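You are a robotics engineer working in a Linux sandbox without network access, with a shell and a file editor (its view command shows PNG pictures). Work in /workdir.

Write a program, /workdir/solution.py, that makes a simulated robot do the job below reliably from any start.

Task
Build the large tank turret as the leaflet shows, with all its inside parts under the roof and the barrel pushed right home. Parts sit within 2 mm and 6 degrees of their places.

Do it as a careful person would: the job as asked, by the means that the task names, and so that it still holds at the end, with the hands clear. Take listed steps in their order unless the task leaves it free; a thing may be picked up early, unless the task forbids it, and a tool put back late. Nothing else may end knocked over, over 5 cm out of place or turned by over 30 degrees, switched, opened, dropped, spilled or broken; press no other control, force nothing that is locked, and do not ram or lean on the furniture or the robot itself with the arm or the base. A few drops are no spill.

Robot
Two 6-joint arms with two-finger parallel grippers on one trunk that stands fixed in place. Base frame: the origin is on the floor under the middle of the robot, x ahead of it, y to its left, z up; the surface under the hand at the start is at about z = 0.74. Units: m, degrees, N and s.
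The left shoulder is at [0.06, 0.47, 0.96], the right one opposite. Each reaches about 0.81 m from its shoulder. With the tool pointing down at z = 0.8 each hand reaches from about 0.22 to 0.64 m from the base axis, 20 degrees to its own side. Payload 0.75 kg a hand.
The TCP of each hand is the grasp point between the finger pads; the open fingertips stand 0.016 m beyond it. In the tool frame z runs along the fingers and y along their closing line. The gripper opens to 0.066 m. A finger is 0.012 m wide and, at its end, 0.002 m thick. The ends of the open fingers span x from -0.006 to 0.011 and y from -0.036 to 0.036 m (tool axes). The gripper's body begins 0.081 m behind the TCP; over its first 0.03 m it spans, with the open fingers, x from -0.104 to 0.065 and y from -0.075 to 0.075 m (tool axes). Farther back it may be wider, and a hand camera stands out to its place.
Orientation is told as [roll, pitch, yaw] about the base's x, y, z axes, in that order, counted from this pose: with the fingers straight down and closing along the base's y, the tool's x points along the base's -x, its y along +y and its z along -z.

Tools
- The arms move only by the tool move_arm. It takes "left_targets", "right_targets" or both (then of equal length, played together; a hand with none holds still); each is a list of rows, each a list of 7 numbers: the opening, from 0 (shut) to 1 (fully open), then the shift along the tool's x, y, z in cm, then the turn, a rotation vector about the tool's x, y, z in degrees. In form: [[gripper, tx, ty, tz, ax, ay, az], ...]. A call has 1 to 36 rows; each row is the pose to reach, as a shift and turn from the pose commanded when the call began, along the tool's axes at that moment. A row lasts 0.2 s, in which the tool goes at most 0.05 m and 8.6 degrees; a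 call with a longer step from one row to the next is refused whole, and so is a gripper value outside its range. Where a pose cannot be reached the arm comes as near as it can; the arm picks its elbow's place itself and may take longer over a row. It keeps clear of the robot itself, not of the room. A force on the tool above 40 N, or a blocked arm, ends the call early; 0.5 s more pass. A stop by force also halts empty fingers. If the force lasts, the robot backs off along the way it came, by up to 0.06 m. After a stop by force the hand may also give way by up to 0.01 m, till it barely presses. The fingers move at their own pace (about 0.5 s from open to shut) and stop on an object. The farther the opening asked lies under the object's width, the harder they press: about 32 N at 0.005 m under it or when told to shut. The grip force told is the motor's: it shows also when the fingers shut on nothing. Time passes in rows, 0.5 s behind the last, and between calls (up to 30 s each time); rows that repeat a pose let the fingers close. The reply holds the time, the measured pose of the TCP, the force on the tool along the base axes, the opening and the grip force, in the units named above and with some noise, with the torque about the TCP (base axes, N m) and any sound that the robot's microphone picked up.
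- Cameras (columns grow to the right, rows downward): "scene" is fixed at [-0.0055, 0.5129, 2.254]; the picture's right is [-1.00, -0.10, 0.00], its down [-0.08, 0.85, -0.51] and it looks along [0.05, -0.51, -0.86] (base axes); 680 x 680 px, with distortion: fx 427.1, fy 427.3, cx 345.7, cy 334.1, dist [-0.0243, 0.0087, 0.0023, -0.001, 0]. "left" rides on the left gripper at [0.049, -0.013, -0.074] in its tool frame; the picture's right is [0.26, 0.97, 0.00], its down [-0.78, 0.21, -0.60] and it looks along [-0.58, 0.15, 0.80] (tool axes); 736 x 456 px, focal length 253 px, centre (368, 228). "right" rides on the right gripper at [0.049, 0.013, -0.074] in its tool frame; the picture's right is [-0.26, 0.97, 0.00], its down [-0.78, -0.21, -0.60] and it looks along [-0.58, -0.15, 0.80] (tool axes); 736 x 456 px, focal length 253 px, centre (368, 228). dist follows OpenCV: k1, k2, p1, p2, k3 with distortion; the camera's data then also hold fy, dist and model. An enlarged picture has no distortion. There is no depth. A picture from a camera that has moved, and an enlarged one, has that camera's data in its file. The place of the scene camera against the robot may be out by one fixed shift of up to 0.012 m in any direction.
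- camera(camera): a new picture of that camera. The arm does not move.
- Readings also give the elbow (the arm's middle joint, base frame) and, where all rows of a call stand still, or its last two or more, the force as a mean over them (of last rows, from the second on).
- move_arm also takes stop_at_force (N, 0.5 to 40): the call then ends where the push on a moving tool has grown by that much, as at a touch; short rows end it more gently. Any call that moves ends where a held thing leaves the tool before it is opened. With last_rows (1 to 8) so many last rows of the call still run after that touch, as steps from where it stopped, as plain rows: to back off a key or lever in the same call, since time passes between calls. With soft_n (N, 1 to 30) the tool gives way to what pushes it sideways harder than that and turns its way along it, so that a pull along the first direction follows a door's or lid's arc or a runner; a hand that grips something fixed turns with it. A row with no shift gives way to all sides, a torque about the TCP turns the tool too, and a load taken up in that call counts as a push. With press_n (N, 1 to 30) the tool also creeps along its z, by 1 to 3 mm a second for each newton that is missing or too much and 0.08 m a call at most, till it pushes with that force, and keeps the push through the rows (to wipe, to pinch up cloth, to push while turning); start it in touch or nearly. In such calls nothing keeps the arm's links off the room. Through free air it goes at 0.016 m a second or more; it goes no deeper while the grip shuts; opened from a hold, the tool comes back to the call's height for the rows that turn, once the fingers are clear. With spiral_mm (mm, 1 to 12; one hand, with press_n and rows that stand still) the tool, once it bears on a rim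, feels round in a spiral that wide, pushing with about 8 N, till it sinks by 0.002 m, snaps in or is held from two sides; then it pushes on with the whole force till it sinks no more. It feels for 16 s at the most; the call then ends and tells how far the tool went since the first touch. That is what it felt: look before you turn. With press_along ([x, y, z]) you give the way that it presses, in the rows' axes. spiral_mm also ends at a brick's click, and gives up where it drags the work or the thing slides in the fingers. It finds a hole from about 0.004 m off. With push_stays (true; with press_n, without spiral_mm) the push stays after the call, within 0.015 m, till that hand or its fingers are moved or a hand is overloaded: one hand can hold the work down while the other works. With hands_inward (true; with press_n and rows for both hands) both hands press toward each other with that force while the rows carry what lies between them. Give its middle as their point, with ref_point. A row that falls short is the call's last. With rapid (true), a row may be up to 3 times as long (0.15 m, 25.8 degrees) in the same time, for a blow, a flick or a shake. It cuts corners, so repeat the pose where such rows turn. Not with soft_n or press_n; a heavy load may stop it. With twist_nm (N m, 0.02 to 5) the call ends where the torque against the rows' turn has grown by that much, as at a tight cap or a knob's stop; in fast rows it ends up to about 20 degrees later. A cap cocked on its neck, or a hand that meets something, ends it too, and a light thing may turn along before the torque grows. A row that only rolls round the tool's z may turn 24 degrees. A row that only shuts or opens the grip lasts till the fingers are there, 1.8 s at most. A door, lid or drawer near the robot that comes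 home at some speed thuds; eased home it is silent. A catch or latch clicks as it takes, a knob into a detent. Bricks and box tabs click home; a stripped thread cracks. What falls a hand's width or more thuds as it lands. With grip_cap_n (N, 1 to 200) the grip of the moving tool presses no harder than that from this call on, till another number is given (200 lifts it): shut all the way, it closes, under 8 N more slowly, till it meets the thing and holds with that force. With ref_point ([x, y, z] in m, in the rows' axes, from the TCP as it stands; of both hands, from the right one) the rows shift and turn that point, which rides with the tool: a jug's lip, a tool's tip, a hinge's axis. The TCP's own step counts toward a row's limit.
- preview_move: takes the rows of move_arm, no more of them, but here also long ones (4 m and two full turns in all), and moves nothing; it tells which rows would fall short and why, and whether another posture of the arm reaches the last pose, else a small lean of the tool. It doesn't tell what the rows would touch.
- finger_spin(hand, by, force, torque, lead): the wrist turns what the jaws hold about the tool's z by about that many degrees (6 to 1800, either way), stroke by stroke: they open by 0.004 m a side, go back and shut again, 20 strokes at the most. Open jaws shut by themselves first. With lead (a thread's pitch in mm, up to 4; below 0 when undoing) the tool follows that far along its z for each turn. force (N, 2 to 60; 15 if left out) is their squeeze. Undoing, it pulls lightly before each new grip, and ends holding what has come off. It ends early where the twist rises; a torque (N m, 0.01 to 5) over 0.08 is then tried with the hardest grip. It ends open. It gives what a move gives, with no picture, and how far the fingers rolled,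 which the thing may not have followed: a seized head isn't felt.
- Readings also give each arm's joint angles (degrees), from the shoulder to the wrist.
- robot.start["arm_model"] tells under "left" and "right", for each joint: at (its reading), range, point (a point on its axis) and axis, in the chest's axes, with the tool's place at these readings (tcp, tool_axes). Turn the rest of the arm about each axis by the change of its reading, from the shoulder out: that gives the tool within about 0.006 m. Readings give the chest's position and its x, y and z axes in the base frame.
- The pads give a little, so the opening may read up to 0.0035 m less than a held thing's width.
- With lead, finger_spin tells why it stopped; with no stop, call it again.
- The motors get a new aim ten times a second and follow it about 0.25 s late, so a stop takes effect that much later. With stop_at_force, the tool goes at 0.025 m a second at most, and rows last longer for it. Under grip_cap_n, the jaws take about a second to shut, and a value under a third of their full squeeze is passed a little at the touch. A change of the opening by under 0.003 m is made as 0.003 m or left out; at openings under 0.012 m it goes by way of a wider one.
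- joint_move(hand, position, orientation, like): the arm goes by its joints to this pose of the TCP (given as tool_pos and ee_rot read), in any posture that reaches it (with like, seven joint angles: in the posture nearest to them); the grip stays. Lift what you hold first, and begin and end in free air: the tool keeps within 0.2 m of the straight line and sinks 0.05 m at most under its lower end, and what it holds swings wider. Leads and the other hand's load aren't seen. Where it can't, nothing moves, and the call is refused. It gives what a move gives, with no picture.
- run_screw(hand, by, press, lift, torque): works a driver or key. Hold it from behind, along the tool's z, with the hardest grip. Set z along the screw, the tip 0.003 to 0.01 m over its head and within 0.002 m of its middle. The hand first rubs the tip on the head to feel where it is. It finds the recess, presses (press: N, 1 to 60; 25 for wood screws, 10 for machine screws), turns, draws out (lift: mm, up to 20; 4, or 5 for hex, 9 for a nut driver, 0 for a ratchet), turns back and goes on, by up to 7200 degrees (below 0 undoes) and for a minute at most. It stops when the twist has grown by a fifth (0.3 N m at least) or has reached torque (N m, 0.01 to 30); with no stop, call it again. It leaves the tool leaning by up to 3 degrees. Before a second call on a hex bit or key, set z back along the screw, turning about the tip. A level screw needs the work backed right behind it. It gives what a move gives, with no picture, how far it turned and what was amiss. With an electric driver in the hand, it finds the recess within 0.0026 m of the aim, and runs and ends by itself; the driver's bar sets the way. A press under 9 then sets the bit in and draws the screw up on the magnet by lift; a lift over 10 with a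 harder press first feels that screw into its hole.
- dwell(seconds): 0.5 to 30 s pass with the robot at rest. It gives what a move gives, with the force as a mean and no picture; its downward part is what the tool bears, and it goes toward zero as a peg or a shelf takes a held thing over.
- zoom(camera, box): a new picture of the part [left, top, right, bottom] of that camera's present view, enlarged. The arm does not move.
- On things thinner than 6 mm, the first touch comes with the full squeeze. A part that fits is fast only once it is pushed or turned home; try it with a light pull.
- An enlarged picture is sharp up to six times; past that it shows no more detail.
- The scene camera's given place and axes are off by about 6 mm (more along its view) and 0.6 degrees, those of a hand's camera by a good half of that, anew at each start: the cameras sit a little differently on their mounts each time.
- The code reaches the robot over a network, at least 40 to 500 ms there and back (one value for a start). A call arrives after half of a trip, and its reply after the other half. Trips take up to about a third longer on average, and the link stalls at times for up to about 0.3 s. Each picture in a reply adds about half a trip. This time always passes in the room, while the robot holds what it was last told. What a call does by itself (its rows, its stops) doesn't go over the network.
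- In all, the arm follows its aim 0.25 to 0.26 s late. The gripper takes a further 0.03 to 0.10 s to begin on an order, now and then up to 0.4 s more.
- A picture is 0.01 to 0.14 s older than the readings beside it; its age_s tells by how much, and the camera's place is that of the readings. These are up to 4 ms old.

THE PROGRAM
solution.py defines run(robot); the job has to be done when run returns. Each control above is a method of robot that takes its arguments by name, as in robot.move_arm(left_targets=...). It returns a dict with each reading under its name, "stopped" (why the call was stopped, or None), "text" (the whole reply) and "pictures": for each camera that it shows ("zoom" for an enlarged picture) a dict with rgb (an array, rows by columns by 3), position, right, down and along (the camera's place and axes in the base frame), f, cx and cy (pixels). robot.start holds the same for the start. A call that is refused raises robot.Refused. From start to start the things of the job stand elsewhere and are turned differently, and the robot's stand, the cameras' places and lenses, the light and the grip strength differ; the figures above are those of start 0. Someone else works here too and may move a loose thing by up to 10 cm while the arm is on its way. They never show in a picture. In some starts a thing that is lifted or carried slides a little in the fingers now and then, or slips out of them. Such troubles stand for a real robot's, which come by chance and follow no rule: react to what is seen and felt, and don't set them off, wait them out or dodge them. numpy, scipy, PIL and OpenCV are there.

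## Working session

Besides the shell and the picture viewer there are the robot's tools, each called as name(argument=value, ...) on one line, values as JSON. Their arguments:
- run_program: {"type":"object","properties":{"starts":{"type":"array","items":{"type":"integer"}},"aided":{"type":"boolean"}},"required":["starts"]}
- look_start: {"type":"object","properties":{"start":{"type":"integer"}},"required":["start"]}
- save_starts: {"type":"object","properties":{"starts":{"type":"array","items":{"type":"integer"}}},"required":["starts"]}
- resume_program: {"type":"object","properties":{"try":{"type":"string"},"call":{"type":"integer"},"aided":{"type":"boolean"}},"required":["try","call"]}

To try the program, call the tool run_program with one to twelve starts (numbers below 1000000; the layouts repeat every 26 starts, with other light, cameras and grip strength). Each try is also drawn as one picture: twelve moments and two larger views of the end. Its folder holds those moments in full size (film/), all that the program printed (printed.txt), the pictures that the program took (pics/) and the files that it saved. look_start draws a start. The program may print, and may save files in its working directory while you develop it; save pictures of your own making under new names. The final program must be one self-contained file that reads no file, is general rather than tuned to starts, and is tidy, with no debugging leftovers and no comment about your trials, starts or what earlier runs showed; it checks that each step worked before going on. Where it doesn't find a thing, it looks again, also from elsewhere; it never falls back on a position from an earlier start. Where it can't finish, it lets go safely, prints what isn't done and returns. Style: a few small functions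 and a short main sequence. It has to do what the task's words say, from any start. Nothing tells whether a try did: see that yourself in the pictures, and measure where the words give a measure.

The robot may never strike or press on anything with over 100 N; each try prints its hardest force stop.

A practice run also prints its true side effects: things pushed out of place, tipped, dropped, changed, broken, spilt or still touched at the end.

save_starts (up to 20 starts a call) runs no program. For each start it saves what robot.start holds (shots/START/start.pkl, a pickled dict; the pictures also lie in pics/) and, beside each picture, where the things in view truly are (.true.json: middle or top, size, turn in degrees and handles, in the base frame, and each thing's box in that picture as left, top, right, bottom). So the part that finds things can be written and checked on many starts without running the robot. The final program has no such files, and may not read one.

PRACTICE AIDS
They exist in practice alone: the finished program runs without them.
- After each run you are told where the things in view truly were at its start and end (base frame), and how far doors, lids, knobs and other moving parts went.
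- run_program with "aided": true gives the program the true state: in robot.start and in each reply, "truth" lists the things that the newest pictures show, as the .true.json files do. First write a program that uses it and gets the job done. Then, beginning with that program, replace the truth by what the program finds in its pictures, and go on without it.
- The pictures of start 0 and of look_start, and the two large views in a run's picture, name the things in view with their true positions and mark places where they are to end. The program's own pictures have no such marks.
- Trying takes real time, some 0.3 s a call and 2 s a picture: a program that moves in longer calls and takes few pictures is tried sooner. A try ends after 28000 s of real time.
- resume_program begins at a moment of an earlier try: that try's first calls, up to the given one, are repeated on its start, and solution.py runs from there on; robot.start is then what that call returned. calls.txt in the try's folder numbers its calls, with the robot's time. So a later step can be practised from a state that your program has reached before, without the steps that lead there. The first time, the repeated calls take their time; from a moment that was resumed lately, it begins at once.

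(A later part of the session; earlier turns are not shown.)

```bash
cd /workdir; sed -n 371,860p solution.py
```

```text
# ---------------------------------------------------------------- seeing

BOARD_BLUE = np.array([68, 100, 137])
# For each paint: redness, blueness and brightness (as in Picture.colours), and how far each may be off.
PAINTS = np.array([[-.18, -.85, 4.35, .17, .3, .65], [.8, -.62, 4.1, .2, .25, .7], [.66, -2, 4.4, .36, .75, .7],
                   [1.5, -.4, 4.4, .55, .3, .6], [0, 0, 3.55, .27, .35, .5], [0, -.08, 4.2, .23, .3, .65],
                   [.06, -.25, 4.85, .18, .26, .65], [0, -.1, 4.7, .4, .5, .9], [.44, -.8, 4.9, .12, .2, .45],
                   [-.82, .7, 4.6, .2, .2, .5], [0, 0, 0, 99, 99, 99]], 'f4')


def likeness(colours, paints):
    table = PAINTS[paints]
    return 1 / (1 + (((colours - table[..., :3]) / table[..., 3:]) ** 2).sum(-1) ** 2 / 6)


def weights(paints):
    """Edges with the same paint on both sides are often faint, and count less."""
    return np.where(paints[0] == paints[1], .25, 1)


def sample(image, uv):
    flat = (uv - .5).astype('f4').reshape(-1, uv.shape[-2], 2)
    found = cv2.remap(image, flat, None, cv2.INTER_LINEAR, borderMode=cv2.BORDER_REPLICATE)
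    return found.reshape(uv.shape[:-1] + image.shape[2:])


class Picture:
    """A picture of a hand's camera, with the readings of that arm."""

    def __init__(self, arm, data):
        self.arm, self.rgb, self.opening = arm, data['rgb'], arm.opening
        self.focus, self.centre = data['f'], np.array([data['cx'], data['cy']])
        self.readings = arm.inverse(arm.reading)
        self.locate()

    def locate(self):
        """Works out where the camera was, and which pixels the fingers leave clear."""
        self.tool = self.arm.forward(self.readings + self.arm.offsets)
        self.camera = self.tool @ self.arm.mount
        self.view, self.blurred = inv(self.camera), {}
        self.clear = np.ones(self.rgb.shape[:2], 'u1')
        corners = fingers(self.opening).corners
        for side in (1, -1):
            finger = np.vstack([corners[corners[:, 1] * side > 0], [-20, side * (self.opening / 2 + 40), -60]])
            self.cover(apply(self.tool, finger), .5, self.clear)
        self.clear[[0, 1, -2, -1]] = self.clear[:, [0, 1, -2, -1]] = 0

    def relative_to(self, T):
        """This picture with its camera placed in the frame of a pose."""
        picture = copy.copy(self)
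        picture.camera, picture.view = inv(T) @ self.camera, self.view @ T
        return picture

    def cover(self, points, margin, image, value=0):
        """Paints over the convex hull of some points, and a margin round it."""
        hull = cv2.convexHull(self.project(points).astype('i4'))
        cv2.fillConvexPoly(image, hull, value)
        cv2.polylines(image, [hull], True, value, min(int(2 * margin * self.scale(points.mean(0))) + 1, 99))

    def project(self, points):
        seen = apply(self.view, points)
        return seen[..., :2] / np.maximum(seen[..., 2:], 3) * self.focus + self.centre

    def scale(self, point):
        """Pixels to the millimetre at a point."""
        return self.focus / max(apply(self.view, point)[2], 3)

    def rays(self, uv):
        return np.c_[(uv - self.centre) / self.focus, np.ones(len(uv))]

    def colours(self, blur):
        """Redness, blueness and brightness on log scales."""
        blur = 2 ** round(np.log2(max(blur, 1)))
        if blur not in self.blurred:
            logs = np.log(cv2.GaussianBlur(self.rgb * self.arm.balance.astype('f4'), (0, 0), .8 * blur) + 10)
            self.blurred[blur] = logs @ np.array([[2.5, 0, 0], [-2.5, -2.5, 1], [0, 2.5, 0]], 'f4')
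        return self.blurred[blur]

    def contour(self, mesh, T, count, others=()):
        """Points on a mesh's visible edges: their places, normals in the picture, paints on both sides, spacing."""
        faces, edges = apply(self.view @ T, mesh.faces), apply(T, mesh.edges)
        a, b = (((mesh.normals @ (self.view @ T)[:3, :3].T) * faces[:, 0]).sum(1) < 0)[mesh.sides.T]
        edges = edges[(a != b) | (a & mesh.marked)]
        ends = np.cumsum(norm(edges[:, 1] - edges[:, 0], axis=1))
        along = (np.arange(count) + .5) * ends[-1] / count
        index = np.searchsorted(ends, along)
        tangents = unit(edges[index, 1] - edges[index, 0])
        points = edges[index, 1] - tangents * (ends[index] - along)[:, None]
        uv, depth = self.project(points), apply(self.view, points)[:, 2]
        run = self.project(points + .1 * tangents) - uv
        normals = unit(run) @ [[0, 1], [-1, 0]]
        keep = (sample(self.clear, uv) > 0) & (depth > 10) & (norm(run, axis=1) * depth > .04 * self.focus)
        points, uv, normals, depth = points[keep], uv[keep], normals[keep], depth[keep]
        faces = np.concatenate([faces] + [apply(self.view @ P, other.faces) for other, P in others])
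        paints = np.concatenate([mesh.paints] + [other.paints for other, _ in others] + [[ANY]])
        reach, hit = first_hit(faces, self.rays(np.r_[uv + .1 * normals, uv - .1 * normals]))
        keep = reach.reshape(2, -1).max(0) > depth - .7
        return points[keep], normals[keep], paints[hit].reshape(2, -1)[:, keep], ends[-1] / count

    def drift(self, mesh, A, B):
        """How far (mm) a mesh's outline lies apart in this picture between two poses."""
        points, normals, _, _ = self.contour(mesh, A, 600)
        moves = ((self.project(apply(B @ inv(A), points)) - self.project(points)) * normals).sum(1)
        return np.quantile(np.abs(moves), .9) / self.scale(A[:3, 3]) if len(moves) else np.inf

    def edginess(self, uv, normals, paints, width):
        """Contrast across edges supposed at these pixels, and how well the colours on both sides suit them."""
        image = self.colours(width / 1.5)
        a, b = sample(image, uv + width * normals), sample(image, uv - width * normals)
        return norm(a - b, axis=-1), (.15 + .85 * likeness(a, paints[0])) * (.15 + .85 * likeness(b, paints[1]))

    def edges_near(self, points, normals, paints, reach):
        """Offsets (mm) and strengths of the edges within reach of contour points, along their normals."""
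        scale = self.focus / apply(self.view, points)[:, 2]
        steps = np.linspace(-reach, reach, 25)[:, None]
        uv = self.project(points) + (steps * scale)[..., None] * normals
        contrast, suits = self.edginess(uv, normals, paints, max(1.5, reach * np.median(scale) / 6))
        a, b, c = contrast[:-2], contrast[1:-1], contrast[2:]
        offsets = steps[1:-1] + reach / 24 * np.clip((a - c) / np.minimum(a - 2 * b + c, -1e-6), -1, 1)
        peaks = (b >= a) & (b > c) & (sample(self.clear, uv[1:-1]) > 0)
        return offsets, peaks * b ** 2 / (b ** 2 + .03) * suits[1:-1]


def fit(mesh, T, pictures, freedom, reaches=(5, 2.5, 1.5), others=(), count=500):
    """Moves a mesh onto the edges in pictures, within its freedom (degrees about and mm along the base axes).

    Returns the pose and the share of the visible contour that was found there."""
    pivot, start, x, score = shift(*apply(T, mesh.middle)), T, np.zeros(6), 0
    for reach in reaches:
        found = []
        for picture in pictures:
            points, normals, paints, spacing = picture.contour(mesh, T, count, others)
            if len(points) > 8:
                seen = apply(picture.view, points)
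                push = np.c_[normals, -(normals * seen[:, :2]).sum(1) / seen[:, 2]] @ picture.view[:3, :3]
                J = np.c_[np.radians(np.cross(points - apply(T, mesh.middle), push)), push]
                grain = np.maximum(1, 2.5 * seen[:, 2] / picture.focus)
                offsets, strengths = picture.edges_near(points, normals, paints, reach)
                lengths = weights(paints) * spacing / grain ** 2
                found.append((J, offsets.T + (J @ x)[:, None], strengths.T, lengths))
        if not found:
            return T, 0
        J, offsets, strengths, lengths = map(np.concatenate, zip(*found))
        for spread in np.geomspace(reach / 2, reach / 5, 8):
            pulls = strengths * np.exp(-.5 * ((offsets - (J @ x)[:, None]) / spread) ** 2)
            pulls *= (lengths / (pulls.sum(1) + .1))[:, None]
            stiffness = J.T * pulls.sum(1) @ J + np.diag(1 / np.square(freedom))
            x = np.linalg.solve(stiffness, J.T @ (pulls * offsets).sum(1))
        T = pivot @ motion(x) @ inv(pivot) @ start
        score = np.average((strengths * np.exp(-((offsets - (J @ x)[:, None]) / .8) ** 2)).max(1), weights=lengths)
    return T, score


def slide(mesh, T, picture, shifts, width, others=(), count=150):
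    """The best of some shifts of a pose, judged by edges of the given coarseness (mm), and its score."""
    points, normals, paints, _ = picture.contour(mesh, T, count, others)
    if len(points) < 8:
        return T, 0
    uv = picture.project(points + shifts[:, None])
    contrast, suits = picture.edginess(uv, normals, paints, max(1.5, width * picture.scale(points.mean(0))))
    scores = np.average(contrast / (contrast + .4) * suits, 1, weights(paints))
    return shift(*shifts[scores.argmax()]) @ T, scores.max()


def turned_to_slots(T, picture):
    """The cupola's pose, turned so that its six vision slots lie on the dark marks round its wall, if they show."""
    a = np.radians(np.arange(0, 360, 2))
    rings = apply(T, np.array([np.c_[23 * np.cos(a), 23 * np.sin(a), 0 * a + z] for z in (6, 10, 14)]))
    low, middle, high = sample(picture.colours(1)[..., 2] * picture.clear, picture.project(rings))
    facing = (unit(picture.camera[:3, 3] - rings[1]) * unit(rings[1] - apply(T, 10 * Z))).sum(1)
    wave = (np.clip(np.minimum(low, high) - middle, 0, 1) * np.maximum(facing - .1, 0) * np.exp(6j * a)).sum()
    return T @ turn(Z, np.degrees(np.angle(wave)) / 6) if abs(wave) > .08 else T


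def bare_spigot(T, picture):
    """How many millimetres of steel show along a barrel that should be home, at pose T, in the green mantlet."""
    toward = unit(apply(inv(T), picture.camera[:3, 3]) * [1, 1, 0])
    line = apply(T, 4.5 * toward + np.outer(np.arange(-16, 26, .25), Z))
    blueness = sample(picture.colours(1), picture.project(line))[:, 1]
    return np.clip((blueness - np.median(blueness) - .12) / .6, 0, 1).sum() / 4


def lattice(reach, step, axes=(X, Y)):
    steps = np.arange(-(reach // step), reach // step + 1) * step
    return np.array(list(itertools.product(steps, repeat=len(axes)))) @ np.array(axes)


def find_mount(arm, pictures):
    """Sets where the camera sits on the hand, from the outline of the fingers."""
    tips = fingers(arm.opening, FINGER[-2:])
    tips.marked[:] = False
    tips.sides[(tips.edges[..., 2] < 0).all(1)] = 0
    picture = copy.copy(pictures[0])
    bright = np.sort([p.rgb for p in pictures], 0)[-2]
    picture.rgb = np.maximum(bright, (48 / arm.balance).astype('f4'))  # hides the fingers' hollows
    picture.blurred, picture.clear = {}, np.ones_like(picture.clear)
    T = picture.tool
    for reach, step in ((15, 1.5), (4, .8)):
        T, _ = slide(tips, T, picture, lattice(reach, step, (X, Y, Z)), step / 1.5)
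    T, score = fit(tips, T, [picture], [.1, .1, .1, 9, 9, 9])
    if score < .3:
        raise Trouble(f'the {arm.side} camera does not show the fingers')
    arm.mount = inv(T) @ picture.camera


def find_balance(arm, pictures):
    """Sets the factors that take out a camera's colour cast, from the blue of the board."""
    blue = np.concatenate([p.rgb[blue_of(p) > 0] for p in pictures])
    if len(blue) < 10000:
        raise Trouble(f'the {arm.side} camera does not show the board')
    arm.balance = BOARD_BLUE / np.median(blue, 0)


def blue_of(picture):
    redness, blueness, brightness = np.moveaxis(picture.colours(1), 2, 0)
    return ((blueness - redness > .75) & (redness < -.3) & (brightness > 3.7)) * picture.clear


def board_marks(picture):
    """Rays to points of the board's outline and to points of its printed grid."""
    blue, colours = cv2.morphologyEx(blue_of(picture), cv2.MORPH_OPEN, np.ones((3, 3))), picture.colours(1)
    warmth = colours[..., 0] - colours[..., 1]
    wood = ((warmth > .7) & (colours[..., 0] > .2) & (colours[..., 2] > 4.3)).astype('u1')
    near_both = cv2.dilate(blue, np.ones((5, 5))) * cv2.dilate(wood, np.ones((5, 5)))
    rim = (np.abs(warmth + .15) < .55) * near_both * picture.clear
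    grey = colours[..., 2] + colours[..., 0] / 5
    ridge = (grey - cv2.GaussianBlur(grey, (0, 0), 2.5)) * cv2.erode(blue, np.ones((9, 9)))
    lines = ridge > max(np.quantile(ridge, 1 - .06 * blue.mean()), .005)
    return [picture.rays(np.argwhere(mask)[::step, ::-1] + .5) for mask, step in ((rim, 3), (lines, 4))]


def on_plane(camera, rays, height=0):
    rays = rays @ camera[:3, :3].T
    return camera[:2, 3] + rays[:, :2] * (camera[2, 3] - height) / np.maximum(-rays[:, 2:], .05)


def rough_board(pictures):
    """The place, square to the robot, where the board would cover the most blue."""
    ground = lattice(700, 10).reshape(141, 141, 3) + [400, 0, BOARD_TOP]
    votes = sum(sample((2. * blue_of(p) - 1) * p.clear, p.project(ground))
                * (unit(p.camera[:3, 3] - ground)[..., 2] > .5) for p in pictures)
    return shift(*ground.reshape(-1, 3)[cv2.blur(np.sign(votes), tuple(BOARD_HALF[::-1] // 5 + 1)).argmax()])


def calibrate(arms, pictures):
    """Finds each camera's mount and colour cast, the errors of the joint readings, and the pose of the board."""
    for arm in arms:
        find_balance(arm, [p for p in pictures if p.arm is arm])
        find_mount(arm, [p for p in pictures if p.arm is arm])
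    for picture in pictures:
        picture.locate()
    marks, guess = [board_marks(p) for p in pictures], rough_board(pictures)
    doubt = np.r_[np.tile([3] * 6 + [.4] * 6, 2), 10, 50, 50, .5]  # joints and mount of each arm, then the board

    def unpack(x):
        errors = {arm: (y[:6], motion(y[6:]) @ arm.mount) for arm, y in zip(arms, x[:24].reshape(2, 12))}
        return guess @ motion([0, 0, *x[24:]]), errors

    def misses(x, spread, grid):
        board, errors = unpack(x)
        out = [x / doubt]
        for picture, (rim, lines) in zip(pictures, marks):
            offsets, mount = errors[picture.arm]
            camera = inv(board) @ picture.arm.forward(picture.readings + offsets) @ mount
            miss = (np.abs(on_plane(camera, rim)) - BOARD_HALF).max(1)
            if grid:
                off = (on_plane(camera, lines) + GRID / 2) % GRID - GRID / 2
                miss = np.r_[miss[::4], off[np.arange(len(off)), np.abs(off).argmin(1)]]
            out.append(.5 * miss / np.hypot(miss, spread))
        return np.concatenate(out)

    x = np.zeros(len(doubt))
    for stage in ((30, False), (10, False), (3, False), (3, True), (1.2, True)):
        x = least_squares(misses, x, x_scale=doubt, args=stage, max_nfev=12, ftol=1e-4).x
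    if np.quantile(np.abs(misses(x, 1.2, True)), .4) > .35:
        raise Trouble("the board's grid is not made out")
    board, errors = unpack(x)
    for arm in arms:
        arm.offsets, arm.mount = errors[arm]
        arm.read(arm.reply)
    for picture in pictures:
        picture.locate()
    return board


# ---------------------------------------------------------------- the arms

JOINT_LOW, JOINT_HIGH = np.array([-165, -95, 22, -140, 15, -168]), np.array([165, 67, 165, 140, 122, 168])
UPPER_ARM, FOREARM, WRIST = np.array([60, 0, 300]), 300, 200
SAG, PACE = np.array([0, -1.15, -.55, 0, 0, 0]), np.array([3, 3, 4, 6, 6, 8])
FRICTION, JERK = np.array([.24, .75, .38, .2, .17, .27]), np.array([.1, .09, .15, .13, .15, .15])
GENTLE, FIRM = 21, 40  # limits of the grip (N); the small cast parts are brittle


def between(A, B, share):
    """The pose that lies this share of the straight way from A to B."""
    step = inv(A) @ B
    return A @ motion(share * np.r_[rotation_vector(step), step[:3, 3]])


def gap(A, B, lever=100):
    """How far two poses are apart, a turn being counted at the end of a lever."""
    step = inv(A) @ B
    return norm(step[:3, 3]) + lever * np.radians(norm(rotation_vector(step)))


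class Arm:
    """One arm, moved so as to make up for the sag and the friction of its joints."""

    def __init__(self, robot, side):
        self.robot, self.side, self.sign = robot, side, 1 if side == 'left' else -1
        self.shoulder = np.array([60, 470 * self.sign, 960])
        self.offsets, self.sag, self.play = np.zeros(6), SAG.copy(), np.ones(6)
        self.grip, self.limit, self.balance = FULL_OPEN, GENTLE, np.ones(3)
        self.load = self.held = None  # the part in the hand, and its pose in the tool frame
        self.read(robot.start)
        self.command = self.reading
        self.mount = inv(self.reading) @ camera_pose(robot.start['pictures'][side])

    def forward(self, q):
        elbow = shift(*self.shoulder) @ turn(Z, q[0]) @ turn(Y, q[1]) @ shift(*UPPER_ARM) @ turn(Y, q[2])
        wrist = pose(Rotation.from_euler('ZYZ', q[3:], degrees=True).as_matrix())
        return elbow @ shift(z=FOREARM) @ wrist @ shift(z=WRIST)

    def inverse(self, T):
        """Joint angles for one pose or a stack of poses; beyond its reach the arm is stretched."""
        w = T[..., :3, 3] - WRIST * T[..., :3, 2] - self.shoulder
        upper, crank = norm(UPPER_ARM), np.arctan2(UPPER_ARM[0], UPPER_ARM[2])
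        bend = np.arccos(np.clip(((w * w).sum(-1) - upper ** 2 - FOREARM ** 2) / (2 * upper * FOREARM), -1, 1))
        fold = np.arctan2(FOREARM * np.sin(bend), upper + FOREARM * np.cos(bend))
        swing, lift = np.arctan2(w[..., 1], w[..., 0]), np.arctan2(norm(w[..., :2], axis=-1), w[..., 2]) - fold
        forearm = Rotation.from_euler('ZY', np.stack([swing, lift + bend], -1)).as_matrix()
        R = np.swapaxes(forearm, -1, -2) @ T[..., :3, :3]
        wrist = (np.arctan2(R[..., 1, 2], R[..., 0, 2]), np.arccos(np.clip(R[..., 2, 2], -1, 1)),
                 np.arctan2(R[..., 2, 1], -R[..., 2, 0]))
        return np.degrees(np.stack([swing, lift - crank, bend + crank, *wrist], -1))

    def spare(self, T):
        """Degrees that the tightest joint has left at these poses."""
        q = self.inverse(T) - self.offsets
        return np.minimum(q - JOINT_LOW, JOINT_HIGH - q).min(-1)

    def call(self, control, **arguments):
        try:
            return getattr(self.robot, control)(**arguments)
        except self.robot.Refused as refusal:
            raise Trouble(f'{control} was refused: {refusal}') from refusal

    def read(self, reply):
        angles, place = reply[self.side + '_ee_rot'], reply[self.side + '_tool_pos']
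        self.reading = pose(Rotation.from_euler('xyz', angles, degrees=True).as_matrix(), 1000 * np.array(place)) @ DOWN
        self.joints = self.inverse(self.reading) + self.offsets
        self.tool = self.forward(self.joints)
        self.opening = 1000 * reply[self.side + '_opening']
        self.reply = reply

    def send(self, joint_rows):
        """Commands true joint angles, row by row, in steps that the robot takes."""
        poses = [self.command]
        for q in joint_rows:
            A, B = poses[-1], self.forward(q - self.offsets + self.sag * self.strain(q))
            n = int(max(norm(B[:3, 3] - A[:3, 3]) / 48, norm(rotation_vector(inv(A) @ B)) / 8.3)) + 1
            poses += [between(A, B, k / n) for k in range(1, n + 1)]
        for k in range(1, len(poses), 36):
            steps = inv(self.command) @ np.array(poses[k:k + 36])
            rows = np.array([[self.grip / FULL_OPEN, *S[:3, 3] / 10, *rotation_vector(S)] for S in steps])
            self.read(self.call('move_arm', grip_cap_n=self.limit, **{self.side + '_targets': rows.tolist()}))
            self.command = self.command @ steps[-1]
            if self.reply['stopped'] or 'out of reach' in self.reply['text']:
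                self.command = self.reading
                raise Trouble(f"the {self.side} arm was stopped: {self.reply['stopped'] or 'out of reach'}")

    def strain(self, q):
        """How the shoulder's load, and with it its sag and friction, grows with the reach."""
        return np.array([1, norm(self.forward(q)[:2, 3] - self.shoulder[:2]) / 480, 1, 1, 1, 1])

    def follow(self, path, learn=True):
        """Goes through joint angles, leading each joint against its friction, and ends with no pull on them."""
        path = np.array(path)
        ways = np.clip(np.diff(np.vstack([self.joints, path]), axis=0) / .01, -1, 1)
        rows = [q + self.strain(q) * FRICTION * self.play * way for q, way in zip(path, ways)]
        self.send(rows + rows[-1:] * 2 + [path[-1]])
        if learn:
            miss = np.clip(path[-1] - self.joints, -1, 1) * np.abs(ways[-1])
            self.sag = np.clip(self.sag + miss * [.1, .4, .3, .1, .15, .1], SAG - .6, SAG + .6)
            self.play = np.clip(self.play + .06 * miss * ways[-1] / FRICTION, .5, 1.6)

    def glide(self, T, step=10, learn=True):
        """Goes straight to a pose, by that many millimetres a row."""
        n = int(gap(self.tool, T) / step) + 1
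        self.follow(self.inverse(np.array([between(self.tool, T, k / n) for k in range(1, n + 1)])), learn)

    def settle(self, T, within, point=np.zeros(3), loose=Z):
        """Nudges the tool to a pose, as judged at a point that it carries and less strictly along one direction.

        Joints stick and jerk, so only those move that do more good than harm."""
        def miss(q):
            P = self.forward(q)
            off = apply(P, point) - apply(T, point)
            return np.r_[.6 * rotation_vector(P @ inv(T)), off - .5 * (off @ loose) * loose]

        for attempt in range(12):
            now = miss(self.joints)
            if norm(now) < within * 1.05 ** attempt or (attempt > 2 and norm(now) > 3):
                break
            J = np.array([miss(self.joints + .1 * e) - now for e in np.eye(6)]).T / .1
            options = []
            for moving in list(itertools.product((0, 1), repeat=6))[1:]:
                step = np.linalg.lstsq(J * moving, -now, rcond=None)[0]
                options.append((norm(now + J @ step) ** 2 + norm(J * moving * JERK) ** 2, step))
            step = min(options, key=lambda option: option[0])[1]
            self.follow(np.linspace(self.joints, self.joints + step, int(np.abs(step).max() / .3) + 3)[1:])

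    def wiggle(self, T, twist, down=True):
        """Presses lightly toward a pose, and if wanted downward, while the wrist circles and twists."""
        q, a = self.inverse(T), np.radians(np.arange(12) * 75)
        lead = self.strain(q) * FRICTION * [0, 1, .5, 0, 0, 0] * down
        lever = max(np.sin(np.radians(q[4])), .5)
        circles = np.c_[np.zeros((12, 3)), .65 * np.cos(a) / lever, .65 * np.sin(a), twist * np.sin(1.4 * a)]
        self.send([*(q + lead + circles), q + lead, q])

    def work_in(self, T, twist=None):
        """Goes down to a pose and returns how far it stays short. Given a twist, it wiggles where it is held back."""
        def short():
            return self.tool[2, 3] - T[2, 3]

        stalls = 0
        while short() > .3 and stalls < 2:
            was = short()
            self.glide(shift(z=max(was - 4, -1.5)) @ T, 3, learn=False)
            if twist and short() > max(was - 2.5, 1):
                self.wiggle(shift(z=short() - 2) @ T, twist)
            stalls = stalls + 1 if short() > was - .8 else 0
        return short()

    def travel(self, T, lifts=lambda way: np.zeros(len(way))):
        """Goes to a pose by the joints, with each pose on the way lifted by as much as `lifts` asks for."""
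        a, b = self.joints, self.inverse(T)
        way = np.array([self.forward(q) for q in np.linspace(a, b, int((np.abs(b - a) / PACE).max()) + 2)])
        lifts = maximum_filter1d(np.maximum(lifts(way), 0), 3)
        way[:, 2, 3] += lifts
        path = np.clip(self.inverse(way), JOINT_LOW + self.offsets, JOINT_HIGH + self.offsets)
        if lifts[0] > 3:
            self.glide(self.forward(path[0]), learn=False)
        self.follow(path[1:])
        if lifts[-1] > 0:
            self.glide(T)

    def jump(self, T):
        """Goes to a pose high above the table, which makes the commanded pose known."""
        angles = Rotation.from_matrix((T @ DOWN)[:3, :3]).as_euler('xyz', degrees=True)
        q = self.inverse(T) * [-self.sign, 1, 1, -self.sign, 1, -self.sign]
        self.read(self.call('joint_move', hand=self.side, position=(T[:3, 3] / 1000).tolist(),
                            orientation=angles.tolist(), like=np.insert(q, 2, 0).tolist()))
        self.command = T

    def look(self, point=None, size=0):
        """A picture, enlarged round a point if one is given."""
        if point is None:
            return Picture(self, self.call('camera', camera=self.side)['pictures'][self.side])
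        data = self.robot.start['pictures'][self.side]
        seen, whole = apply(inv(self.tool @ self.mount), point), np.array(data['rgb'].shape[1::-1])
        half = whole / 2 * np.clip(2 * size * data['f'] / seen[2] / whole[1], 1 / 6, 1)
        middle = np.clip(seen[:2] / seen[2] * data['f'] + [data['cx'], data['cy']], half, whole - half)
        window = np.r_[middle - half, middle + half].round().astype(int).tolist()
        return Picture(self, self.call('zoom', camera=self.side, box=window)['pictures']['zoom'])

    def viewpoint(self, point, distance, headings, leans):
        """Of the poses with these headings and leans that show a point, the first in easy reach."""
        aim = apply(self.mount, distance * unit(np.array([0, -.45, 1])))
        poses = np.array([shift(*point) @ hand(0, 0, 0, a, b) @ shift(*-aim) for a in headings for b in leans])
        return poses[np.argmax(np.minimum(self.spare(poses), 8))]

        if min(opening, self.grip, self.opening + 2) < FULL_OPEN:
            self.grip = float(np.clip(opening, 0, FULL_OPEN))
            self.send([self.joints] * 6)


def camera_pose(data):
    axes = Rotation.from_matrix(np.array([data['right'], data['down'], data['along']]).T).as_matrix()
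    return pose(axes, 1000 * np.array(data['position']))


def hand(x, y, z, heading=0, lean=0, roll=0):
    """The tool pointing down, turned to a heading, its tip leaning ahead and to the left."""
    return shift(x, y, z) @ turn(Z, heading) @ turn(Y, -lean) @ turn(X, roll) @ DOWN
```

```bash
cd /workdir; sed -n 861,1130p solution.py
```

```text
# ---------------------------------------------------------------- finding the parts

CELL = 2
PLAN = lattice(600, CELL).reshape(601, 601, 3)[160:450]  # points of the board's plane, in the board's frame
# How far a fit may move a thing: degrees about the base axes, and millimetres along them.
RESTING, LEANING, ASKEW = [.4, .4, 30, 30, 30, .4], [10, 10, 30, 30, 30, 4], [30] * 6
HELD, SLID = [.2, .2, .3, .3, .3, .2], [9, 9, 9, 4, 4, 4]
STANDING, SEATED, PROUD = [.3, .3, 2, 3, 3, .7], [3, 3, 3, 1, 1, 1], [4, 4, 4, 3, 3, 1]


def stamp(mesh, T, size):
    """The outline of a mesh from above, as a square picture round its middle."""
    image = np.zeros((2 * size + 1,) * 2, 'u1')
    corners = apply(T, mesh.corners) - apply(T, mesh.middle)
    return cv2.fillConvexPoly(image, cv2.convexHull(np.round(corners[:, 1::-1] / CELL + size).astype('i4')), 1)


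class Chart:
    """The heights of some placed meshes and of the table under them, by the square millimetre."""

    def __init__(self, table, things):
        self.heights = {0: np.full((900, 1500), table, 'f4')}
        faces = np.concatenate([apply(T, mesh.faces) for mesh, T in things])
        for face in faces[np.argsort(faces[..., 2].max(1))]:
            cv2.fillConvexPoly(self.heights[0], np.stack(self.cells(face)[::-1], 1), face[:, 2].max())

    @staticmethod
    def cells(points):
        return np.clip(points[..., 0] + .5, 0, 899).astype('i4'), np.clip(points[..., 1] + 750.5, 0, 1499).astype('i4')

    def under(self, points, margin=0):
        """The greatest height within a margin of each point; with a margin below zero, the least."""
        if margin not in self.heights:
            disc = cv2.getStructuringElement(cv2.MORPH_ELLIPSE, (2 * abs(margin) + 1,) * 2)
            self.heights[margin] = (cv2.dilate if margin > 0 else cv2.erode)(self.heights[0], disc)
        return self.heights[margin][self.cells(points)]

    def lift(self, points, margin=0):
        """How far a body of points has to rise to stand on what is under it."""
        return (self.under(points, margin) - points[..., 2]).max(-1)


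class Scene:
    """The board and what is known of the parts that are not yet built in."""

    def __init__(self, board, parts):
        self.board, self.parts = board, list(parts)
        self.table = board[2, 3] + TABLE - BOARD_TOP
        self.ground, self.fittings = (Chart(self.table, [(mesh, board)]) for mesh in (Mesh(BOARD.bodies[0]), BOARD))

    def chart(self, *without, more=()):
        things = [(part.mesh, part.pose) for part in self.known() if part not in without]
        return Chart(self.table, [(BOARD, self.board), (LEAFLET, self.board), (TRUNK, np.eye(4)), *things, *more])

    def grounded(self, part, T, overlap=2):
        """The pose raised or lowered onto the table, or onto the board where it overlaps that by so much.

        The barrel may also lie on its rests."""
        ground, margin = (self.fittings, -2) if part.mesh is BARREL else (self.ground, -overlap)
        return shift(z=ground.lift(apply(T, part.points), margin)) @ T

    def lying(self, part, spot, attitude):
        return self.grounded(part, shift(*spot[:2]) @ attitude @ shift(*-part.mesh.middle))

    def slope(self, spot, reach):
        """The axis about which a thing would tip off the board's edge here, or None if the edge is out of reach."""
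        place = apply(inv(self.board), spot)[:2]
        beyond = np.abs(place) - BOARD_HALF
        if abs(beyond.max()) < reach:
            return np.cross(Z, self.board[:3, beyond.argmax()] * np.sign(place[beyond.argmax()]))

    def likeliest(self, part, pictures, tried):
        """The spot and heading at which a part's colours and outline stand out best."""
        points = apply(self.board, PLAN + [0, 0, 12])
        shown, weight = 0, 1e-3
        for picture in pictures:
            colours, uv = picture.colours(1), picture.project(points)
            maps = np.dstack([np.max([likeness(colours, paint) for paint in paints], 0)
                              for paints in (part.colours, [WOOD, BLUE])])
            for x0, x1, y0, y1, z in FITTINGS:
                picture.cover(box(x0, x1, y0, y1, 0, z, WOOD, self.board)[0].reshape(-1, 3), 0, maps, (0, 1))
            for other in self.known():
                picture.cover(apply(other.pose, other.mesh.corners), 3, maps, (0, 1))
            steep = (sample(picture.clear, uv) * unit(picture.camera[:3, 3] - points)[..., 2] ** 6)[..., None]
            shown, weight = shown + steep * sample(maps, uv), weight + steep
        own, ground = np.moveaxis(shown / weight, 2, 0).astype('f4')
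        size, peaks = int(part.mesh.radius / CELL) + 8, []
        own *= cv2.morphologyEx(ground, cv2.MORPH_CLOSE, np.ones((size + 20,) * 2))  # only what lies on board or table
        allowed = self.chart(*self.parts).under(points) < points[..., 2] + 170
        for spot in tried:
            allowed &= norm(points - spot, axis=-1) > 20
        for heading in np.arange(0, 180, 500 / part.mesh.radius):
            inner = stamp(part.mesh, turn(Z, heading) @ part.rests[0], size)
            outer = cv2.dilate(inner, np.ones((13, 13))) - cv2.dilate(inner, np.ones((5, 5)))
            scores = cv2.filter2D(own, -1, inner / inner.sum() - outer / outer.sum()) * allowed
            peaks.append((scores.max(), heading, scores.argmax()))
        _, heading, cell = max(peaks)
        return points.reshape(-1, 3)[cell], heading

    def known(self):
        return [part for part in self.parts if part.pose is not None]

    def lost(self):
        return [part for part in self.parts if part.pose is None]

    def on_turret(self, part, T):
        turret = self.parts[0]
        if part is turret or turret.pose is None:
            return False
        return Chart(0, [(turret.mesh, turret.pose)]).under(apply(T, part.points), -2).max() > 0

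    def refit(self, part, T, pictures):
        """Fits a loose part to pictures: lying flat, leaning on the board's edge, or resting on other things."""
        others = self.near(T, part)

        def fitted(P, overlap, *freedoms):
            for freedom, reaches in zip(freedoms, ((5, 2.5), (2.5, 1.5))):
                P, score = fit(part.mesh, self.grounded(part, P, overlap), pictures, freedom, reaches, others, 300)
            return P, score

        flat = fitted(part.laid_flat(T), 7, RESTING, RESTING)
        if part.fell_from is not None or self.on_turret(part, T):
            return best([flat, fit(part.mesh, T, pictures, SLID, others=others)])
        if np.ptp(self.fittings.under(apply(T, part.points), -2)) == 0 and flat[1] > .4:
            return flat
        leaning = fitted(T, 2, LEANING, LEANING[:5] + [part.mesh.radius / 30])
        return leaning if leaning[1] > 1.1 * flat[1] else flat

    def near(self, T, part):
        """The meshes and poses of the things next to a part."""
        middle = apply(T, part.mesh.middle)
        return [(p.mesh, p.pose) for p in self.known() if p is not part
                and norm(apply(p.pose, p.mesh.middle) - middle) < p.mesh.radius + part.mesh.radius + 20]

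    def identify(self, part, pictures, spot, heading):
        """The pose near a spot in which a part fits the pictures (a close one first) best, and its score."""
        axis, large, found = self.slope(spot, part.mesh.radius), part.mesh.radius > LARGE, []
        tips = [np.eye(4)] + ([] if axis is None or large else [turn(axis, 15), turn(axis, 30)])
        for k, rest in enumerate(part.rests):
            period = 360 / part.turns if abs(rest[2, 2]) > .999 else 360
            headings = np.arange(0, period, min(15, 240 / part.mesh.radius))
            if large:
                headings = heading + np.r_[-6:7:2, 174:187:2]
            shifts = lattice(16 + part.mesh.radius / 8, 2)
            rough = [slide(part.mesh, self.lying(part, spot, tip @ turn(Z, a) @ rest), pictures[0], shifts, 1.5)
                     for tip in tips for a in headings]
            found += [self.refit(part, T, pictures) for T in leading(rough, 2 if k else 6)]
        return best((T, score * (1 if part.is_upright(T, .75) else .85)) for T, score in found)  # upright is likelier

    def fallen(self, part, pictures, spot):
        """The same for a large part that has fallen near a spot, and may lie askew on other things."""
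        tips = [np.eye(4)] + [turn(apply(turn(Z, a), X), tilt) for a in range(0, 360, 45) for tilt in (10, 20, 30)]
        attitudes = [turn(Z, part.heading(part.fell_from) + a) @ part.rests[0] for a in range(-32, 33, 8)]
        shifts = np.concatenate([lattice(60, 5) + z * Z for z in (0, 18, 36, 54)])
        rough = [slide(part.mesh, self.lying(part, spot, tip @ attitude), pictures[0], shifts, 3)
                 for tip in tips for attitude in attitudes]
        T, _ = best(fit(part.mesh, T, pictures, ASKEW, (9, 6, 4, 2.5), self.near(T, part), 300)
                    for T in leading(rough, 12))
        return self.refit(part, T, pictures)


# ---------------------------------------------------------------- planning

MOVE_COST, SLACK, ROBOT_FRONT = 4, 5, 250
WEDGING = 50  # fingers that stand wider than this get wedged between the shell's walls
# Where things may be set down, in the board's frame.
SPOTS = lattice(380, 10)[np.abs(lattice(380, 10)[:, 0] + 15) < 115]


def awkwardness(arm, part, poses, chart):
    """What each grip costs an arm at each of some poses of a part; infinite where it cannot be had."""
    tools = (poses[:, None] @ part.grips).reshape(-1, 4, 4)
    costs, usable = np.full(len(tools), np.inf), np.flatnonzero(tools[:, 2, 2] < -.55)
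    if len(usable):
        spare = np.minimum(arm.spare(tools[usable]), arm.spare(shift(z=50) @ tools[usable]))
        near = spare > max(3 - part.leeway, 1)
        usable, spare = usable[near], spare[near]
        grip = usable % len(part.grips)
        points = apply_each(tools[usable], hand_points(part.widths + SLACK).astype('f4')[grip])
        costs[usable] = part.costs[grip] + 5 * (1 + tools[usable, 2, 2]) + 12 / spare
        for margin, penalty in ((-part.leeway, np.inf), (0, 8), (2, 1.5), (5, .5)):
            costs[usable] += np.where(chart.lift(points, margin) > -margin / 2 - .5, penalty, 0)
    return costs.reshape(len(poses), len(part.grips))


def stopovers(scene, arms, part, chart):
    """Poses in which a part could lie free on the board: near each arm, and between them."""
    spots, poses = apply(scene.board, SPOTS), []
    far = np.array([norm(spots[:, :2] - arm.shoulder[:2], axis=1) for arm in arms])
    for rest in part.rests[:3 if part.mesh is BREECH else 2]:  # the steady ones
        for heading in np.arange(0, 360 / (part.turns if rest[2, 2] > .999 else 1), 22.5):
            T = turn(Z, heading) @ rest @ shift(*-part.mesh.middle)
            T = shift(z=-apply(T, part.points)[:, 2].min()) @ T
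            points = spots[:, None] + apply(T, part.points)
            free = (chart.under(points, 6) < spots[0, 2] + 1).all(1) & (chart.lift(points) > -1)
            free &= (chart.under(points, -8) > spots[0, 2] - 1).mean(1) > (.7 if part.mesh is ROOF else .9)
            crowded = sum(35 * (chart.under(points, margin).max(1) > spots[0, 2] + 11) for margin in (14, 28))
            for distance in (*np.abs(far - 440), far.max(0)) if free.any() else ():
                poses.append(shift(*spots[np.where(free, distance + crowded, np.inf).argmin()]) @ T)
    return np.array(poses).reshape(-1, 4, 4)


def first_move(start, stops, goals):
    """Of the cheapest way to a goal, the first grip and the index of the pose to go to among stops and goals.

    Each argument holds the costs of all grips, a row for each pose."""
    costs = np.r_[stops, 1.5 * goals]
    to_go = np.r_[np.full(len(stops), np.inf), np.zeros(len(goals))]
    for _ in range(3):
        to_go = np.minimum(to_go, ((to_go[:, None] + costs).min(0) + costs).min(1) + MOVE_COST)
    totals = start + to_go[:, None] + costs
    index, grip = np.unravel_index(totals.argmin(), totals.shape)
    return grip, index, totals.min()


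def plan(scene, arms, part, goals, fitters, reserved=()):
    """The arm, the grip and the pose for a part's next move, and whether that pose is a goal; None if there is no way.

    With no goals, any upright pose clear of what is reserved will do."""
    chart = scene.chart(part)

    def costs(poses, able=arms):
        return np.hstack([awkwardness(arm, part, poses, chart) + (0 if arm in able else np.inf) for arm in arms])

    stops = stopovers(scene, arms, part, scene.chart(part, more=reserved))
    if goals is None:
        goals = stops[part.is_upright(stops, .99)]
    start, ends = costs(part.pose[None]), costs(goals, fitters)
    ends[:, np.tile(part.widths, len(arms)) > WEDGING] = np.inf
    if (start + ends).min() < MOVE_COST:
        stops = stops[:1]
    grip, index, total = first_move(start, costs(stops), ends)
    if np.isfinite(total):
        return arms[grip // len(part.grips)], grip % len(part.grips), np.r_[stops, goals][index], index >= len(stops)


def in_the_way(scene, arms, site):
    """The loose parts that lie where the turret is to stand, or so near it that they would be hard to take."""
    def cost(part, *more):
        chart = scene.chart(part, scene.parts[0], more=more)
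        return min(awkwardness(arm, part, part.pose[None], chart).min() for arm in arms)

    taken = Chart(0, [(SITE, site)])
    return [part for part in scene.known()[1:]
            if taken.under(apply(part.pose, part.points)).max() > 0 or cost(part, (SITE, site)) > cost(part) + 2]


def choose_site(scene, arms):
    """A pose for the shell where the left hand reaches all of it and the right hand can push the barrel in."""
    sites = np.array([scene.board @ shift(*spot) @ turn(Z, heading)
                      for spot in SPOTS[SPOTS[:, 0] > -110] for heading in range(-130, -59, 10)])
    costs = 0
    for arm, x, easy in ((arms[0], 115, 480), (arms[0], 0, 460), (arms[1], 170, 590)):
        reach = norm((sites @ shift(x))[:, :2, 3] - arm.shoulder[:2], axis=1)
        costs += np.maximum(reach - easy, 0) ** 2 / 400
    costs[sites[:, 0, 3] + 370 * sites[:, 0, 0] < ROBOT_FRONT] = np.inf
    sites, costs = sites[np.argsort(costs)[:3000]], np.sort(costs)[:3000]
    turret = SHELL.joined(Mesh(rod(9, 0, 255, GREEN)), BORE).points(10)
    costs[scene.fittings.lift(apply_each(sites, turret), 4) > .5] = np.inf
    footprints = apply_each(sites, SITE.points(10) * [1, 1, 0])
    covers = {part: Chart(0, [(part.mesh, part.pose)]).under(footprints, 5).max(1) > 0 for part in scene.known()[1:]}
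    costs += sum(covered * (8 if part.mesh is ROOF else 3) for part, covered in covers.items())
    for _ in range(12):
        site = sites[costs.argmin()]
        stuck = [p for p in in_the_way(scene, arms, site) if not plan(scene, arms, p, None, arms, [(SITE, site)])]
        if not stuck:
            break
        costs += 6 * covers[stuck[0]] + 30 * (norm(sites[:, :2, 3] - site[:2, 3], axis=1) < 25)
    return site
```

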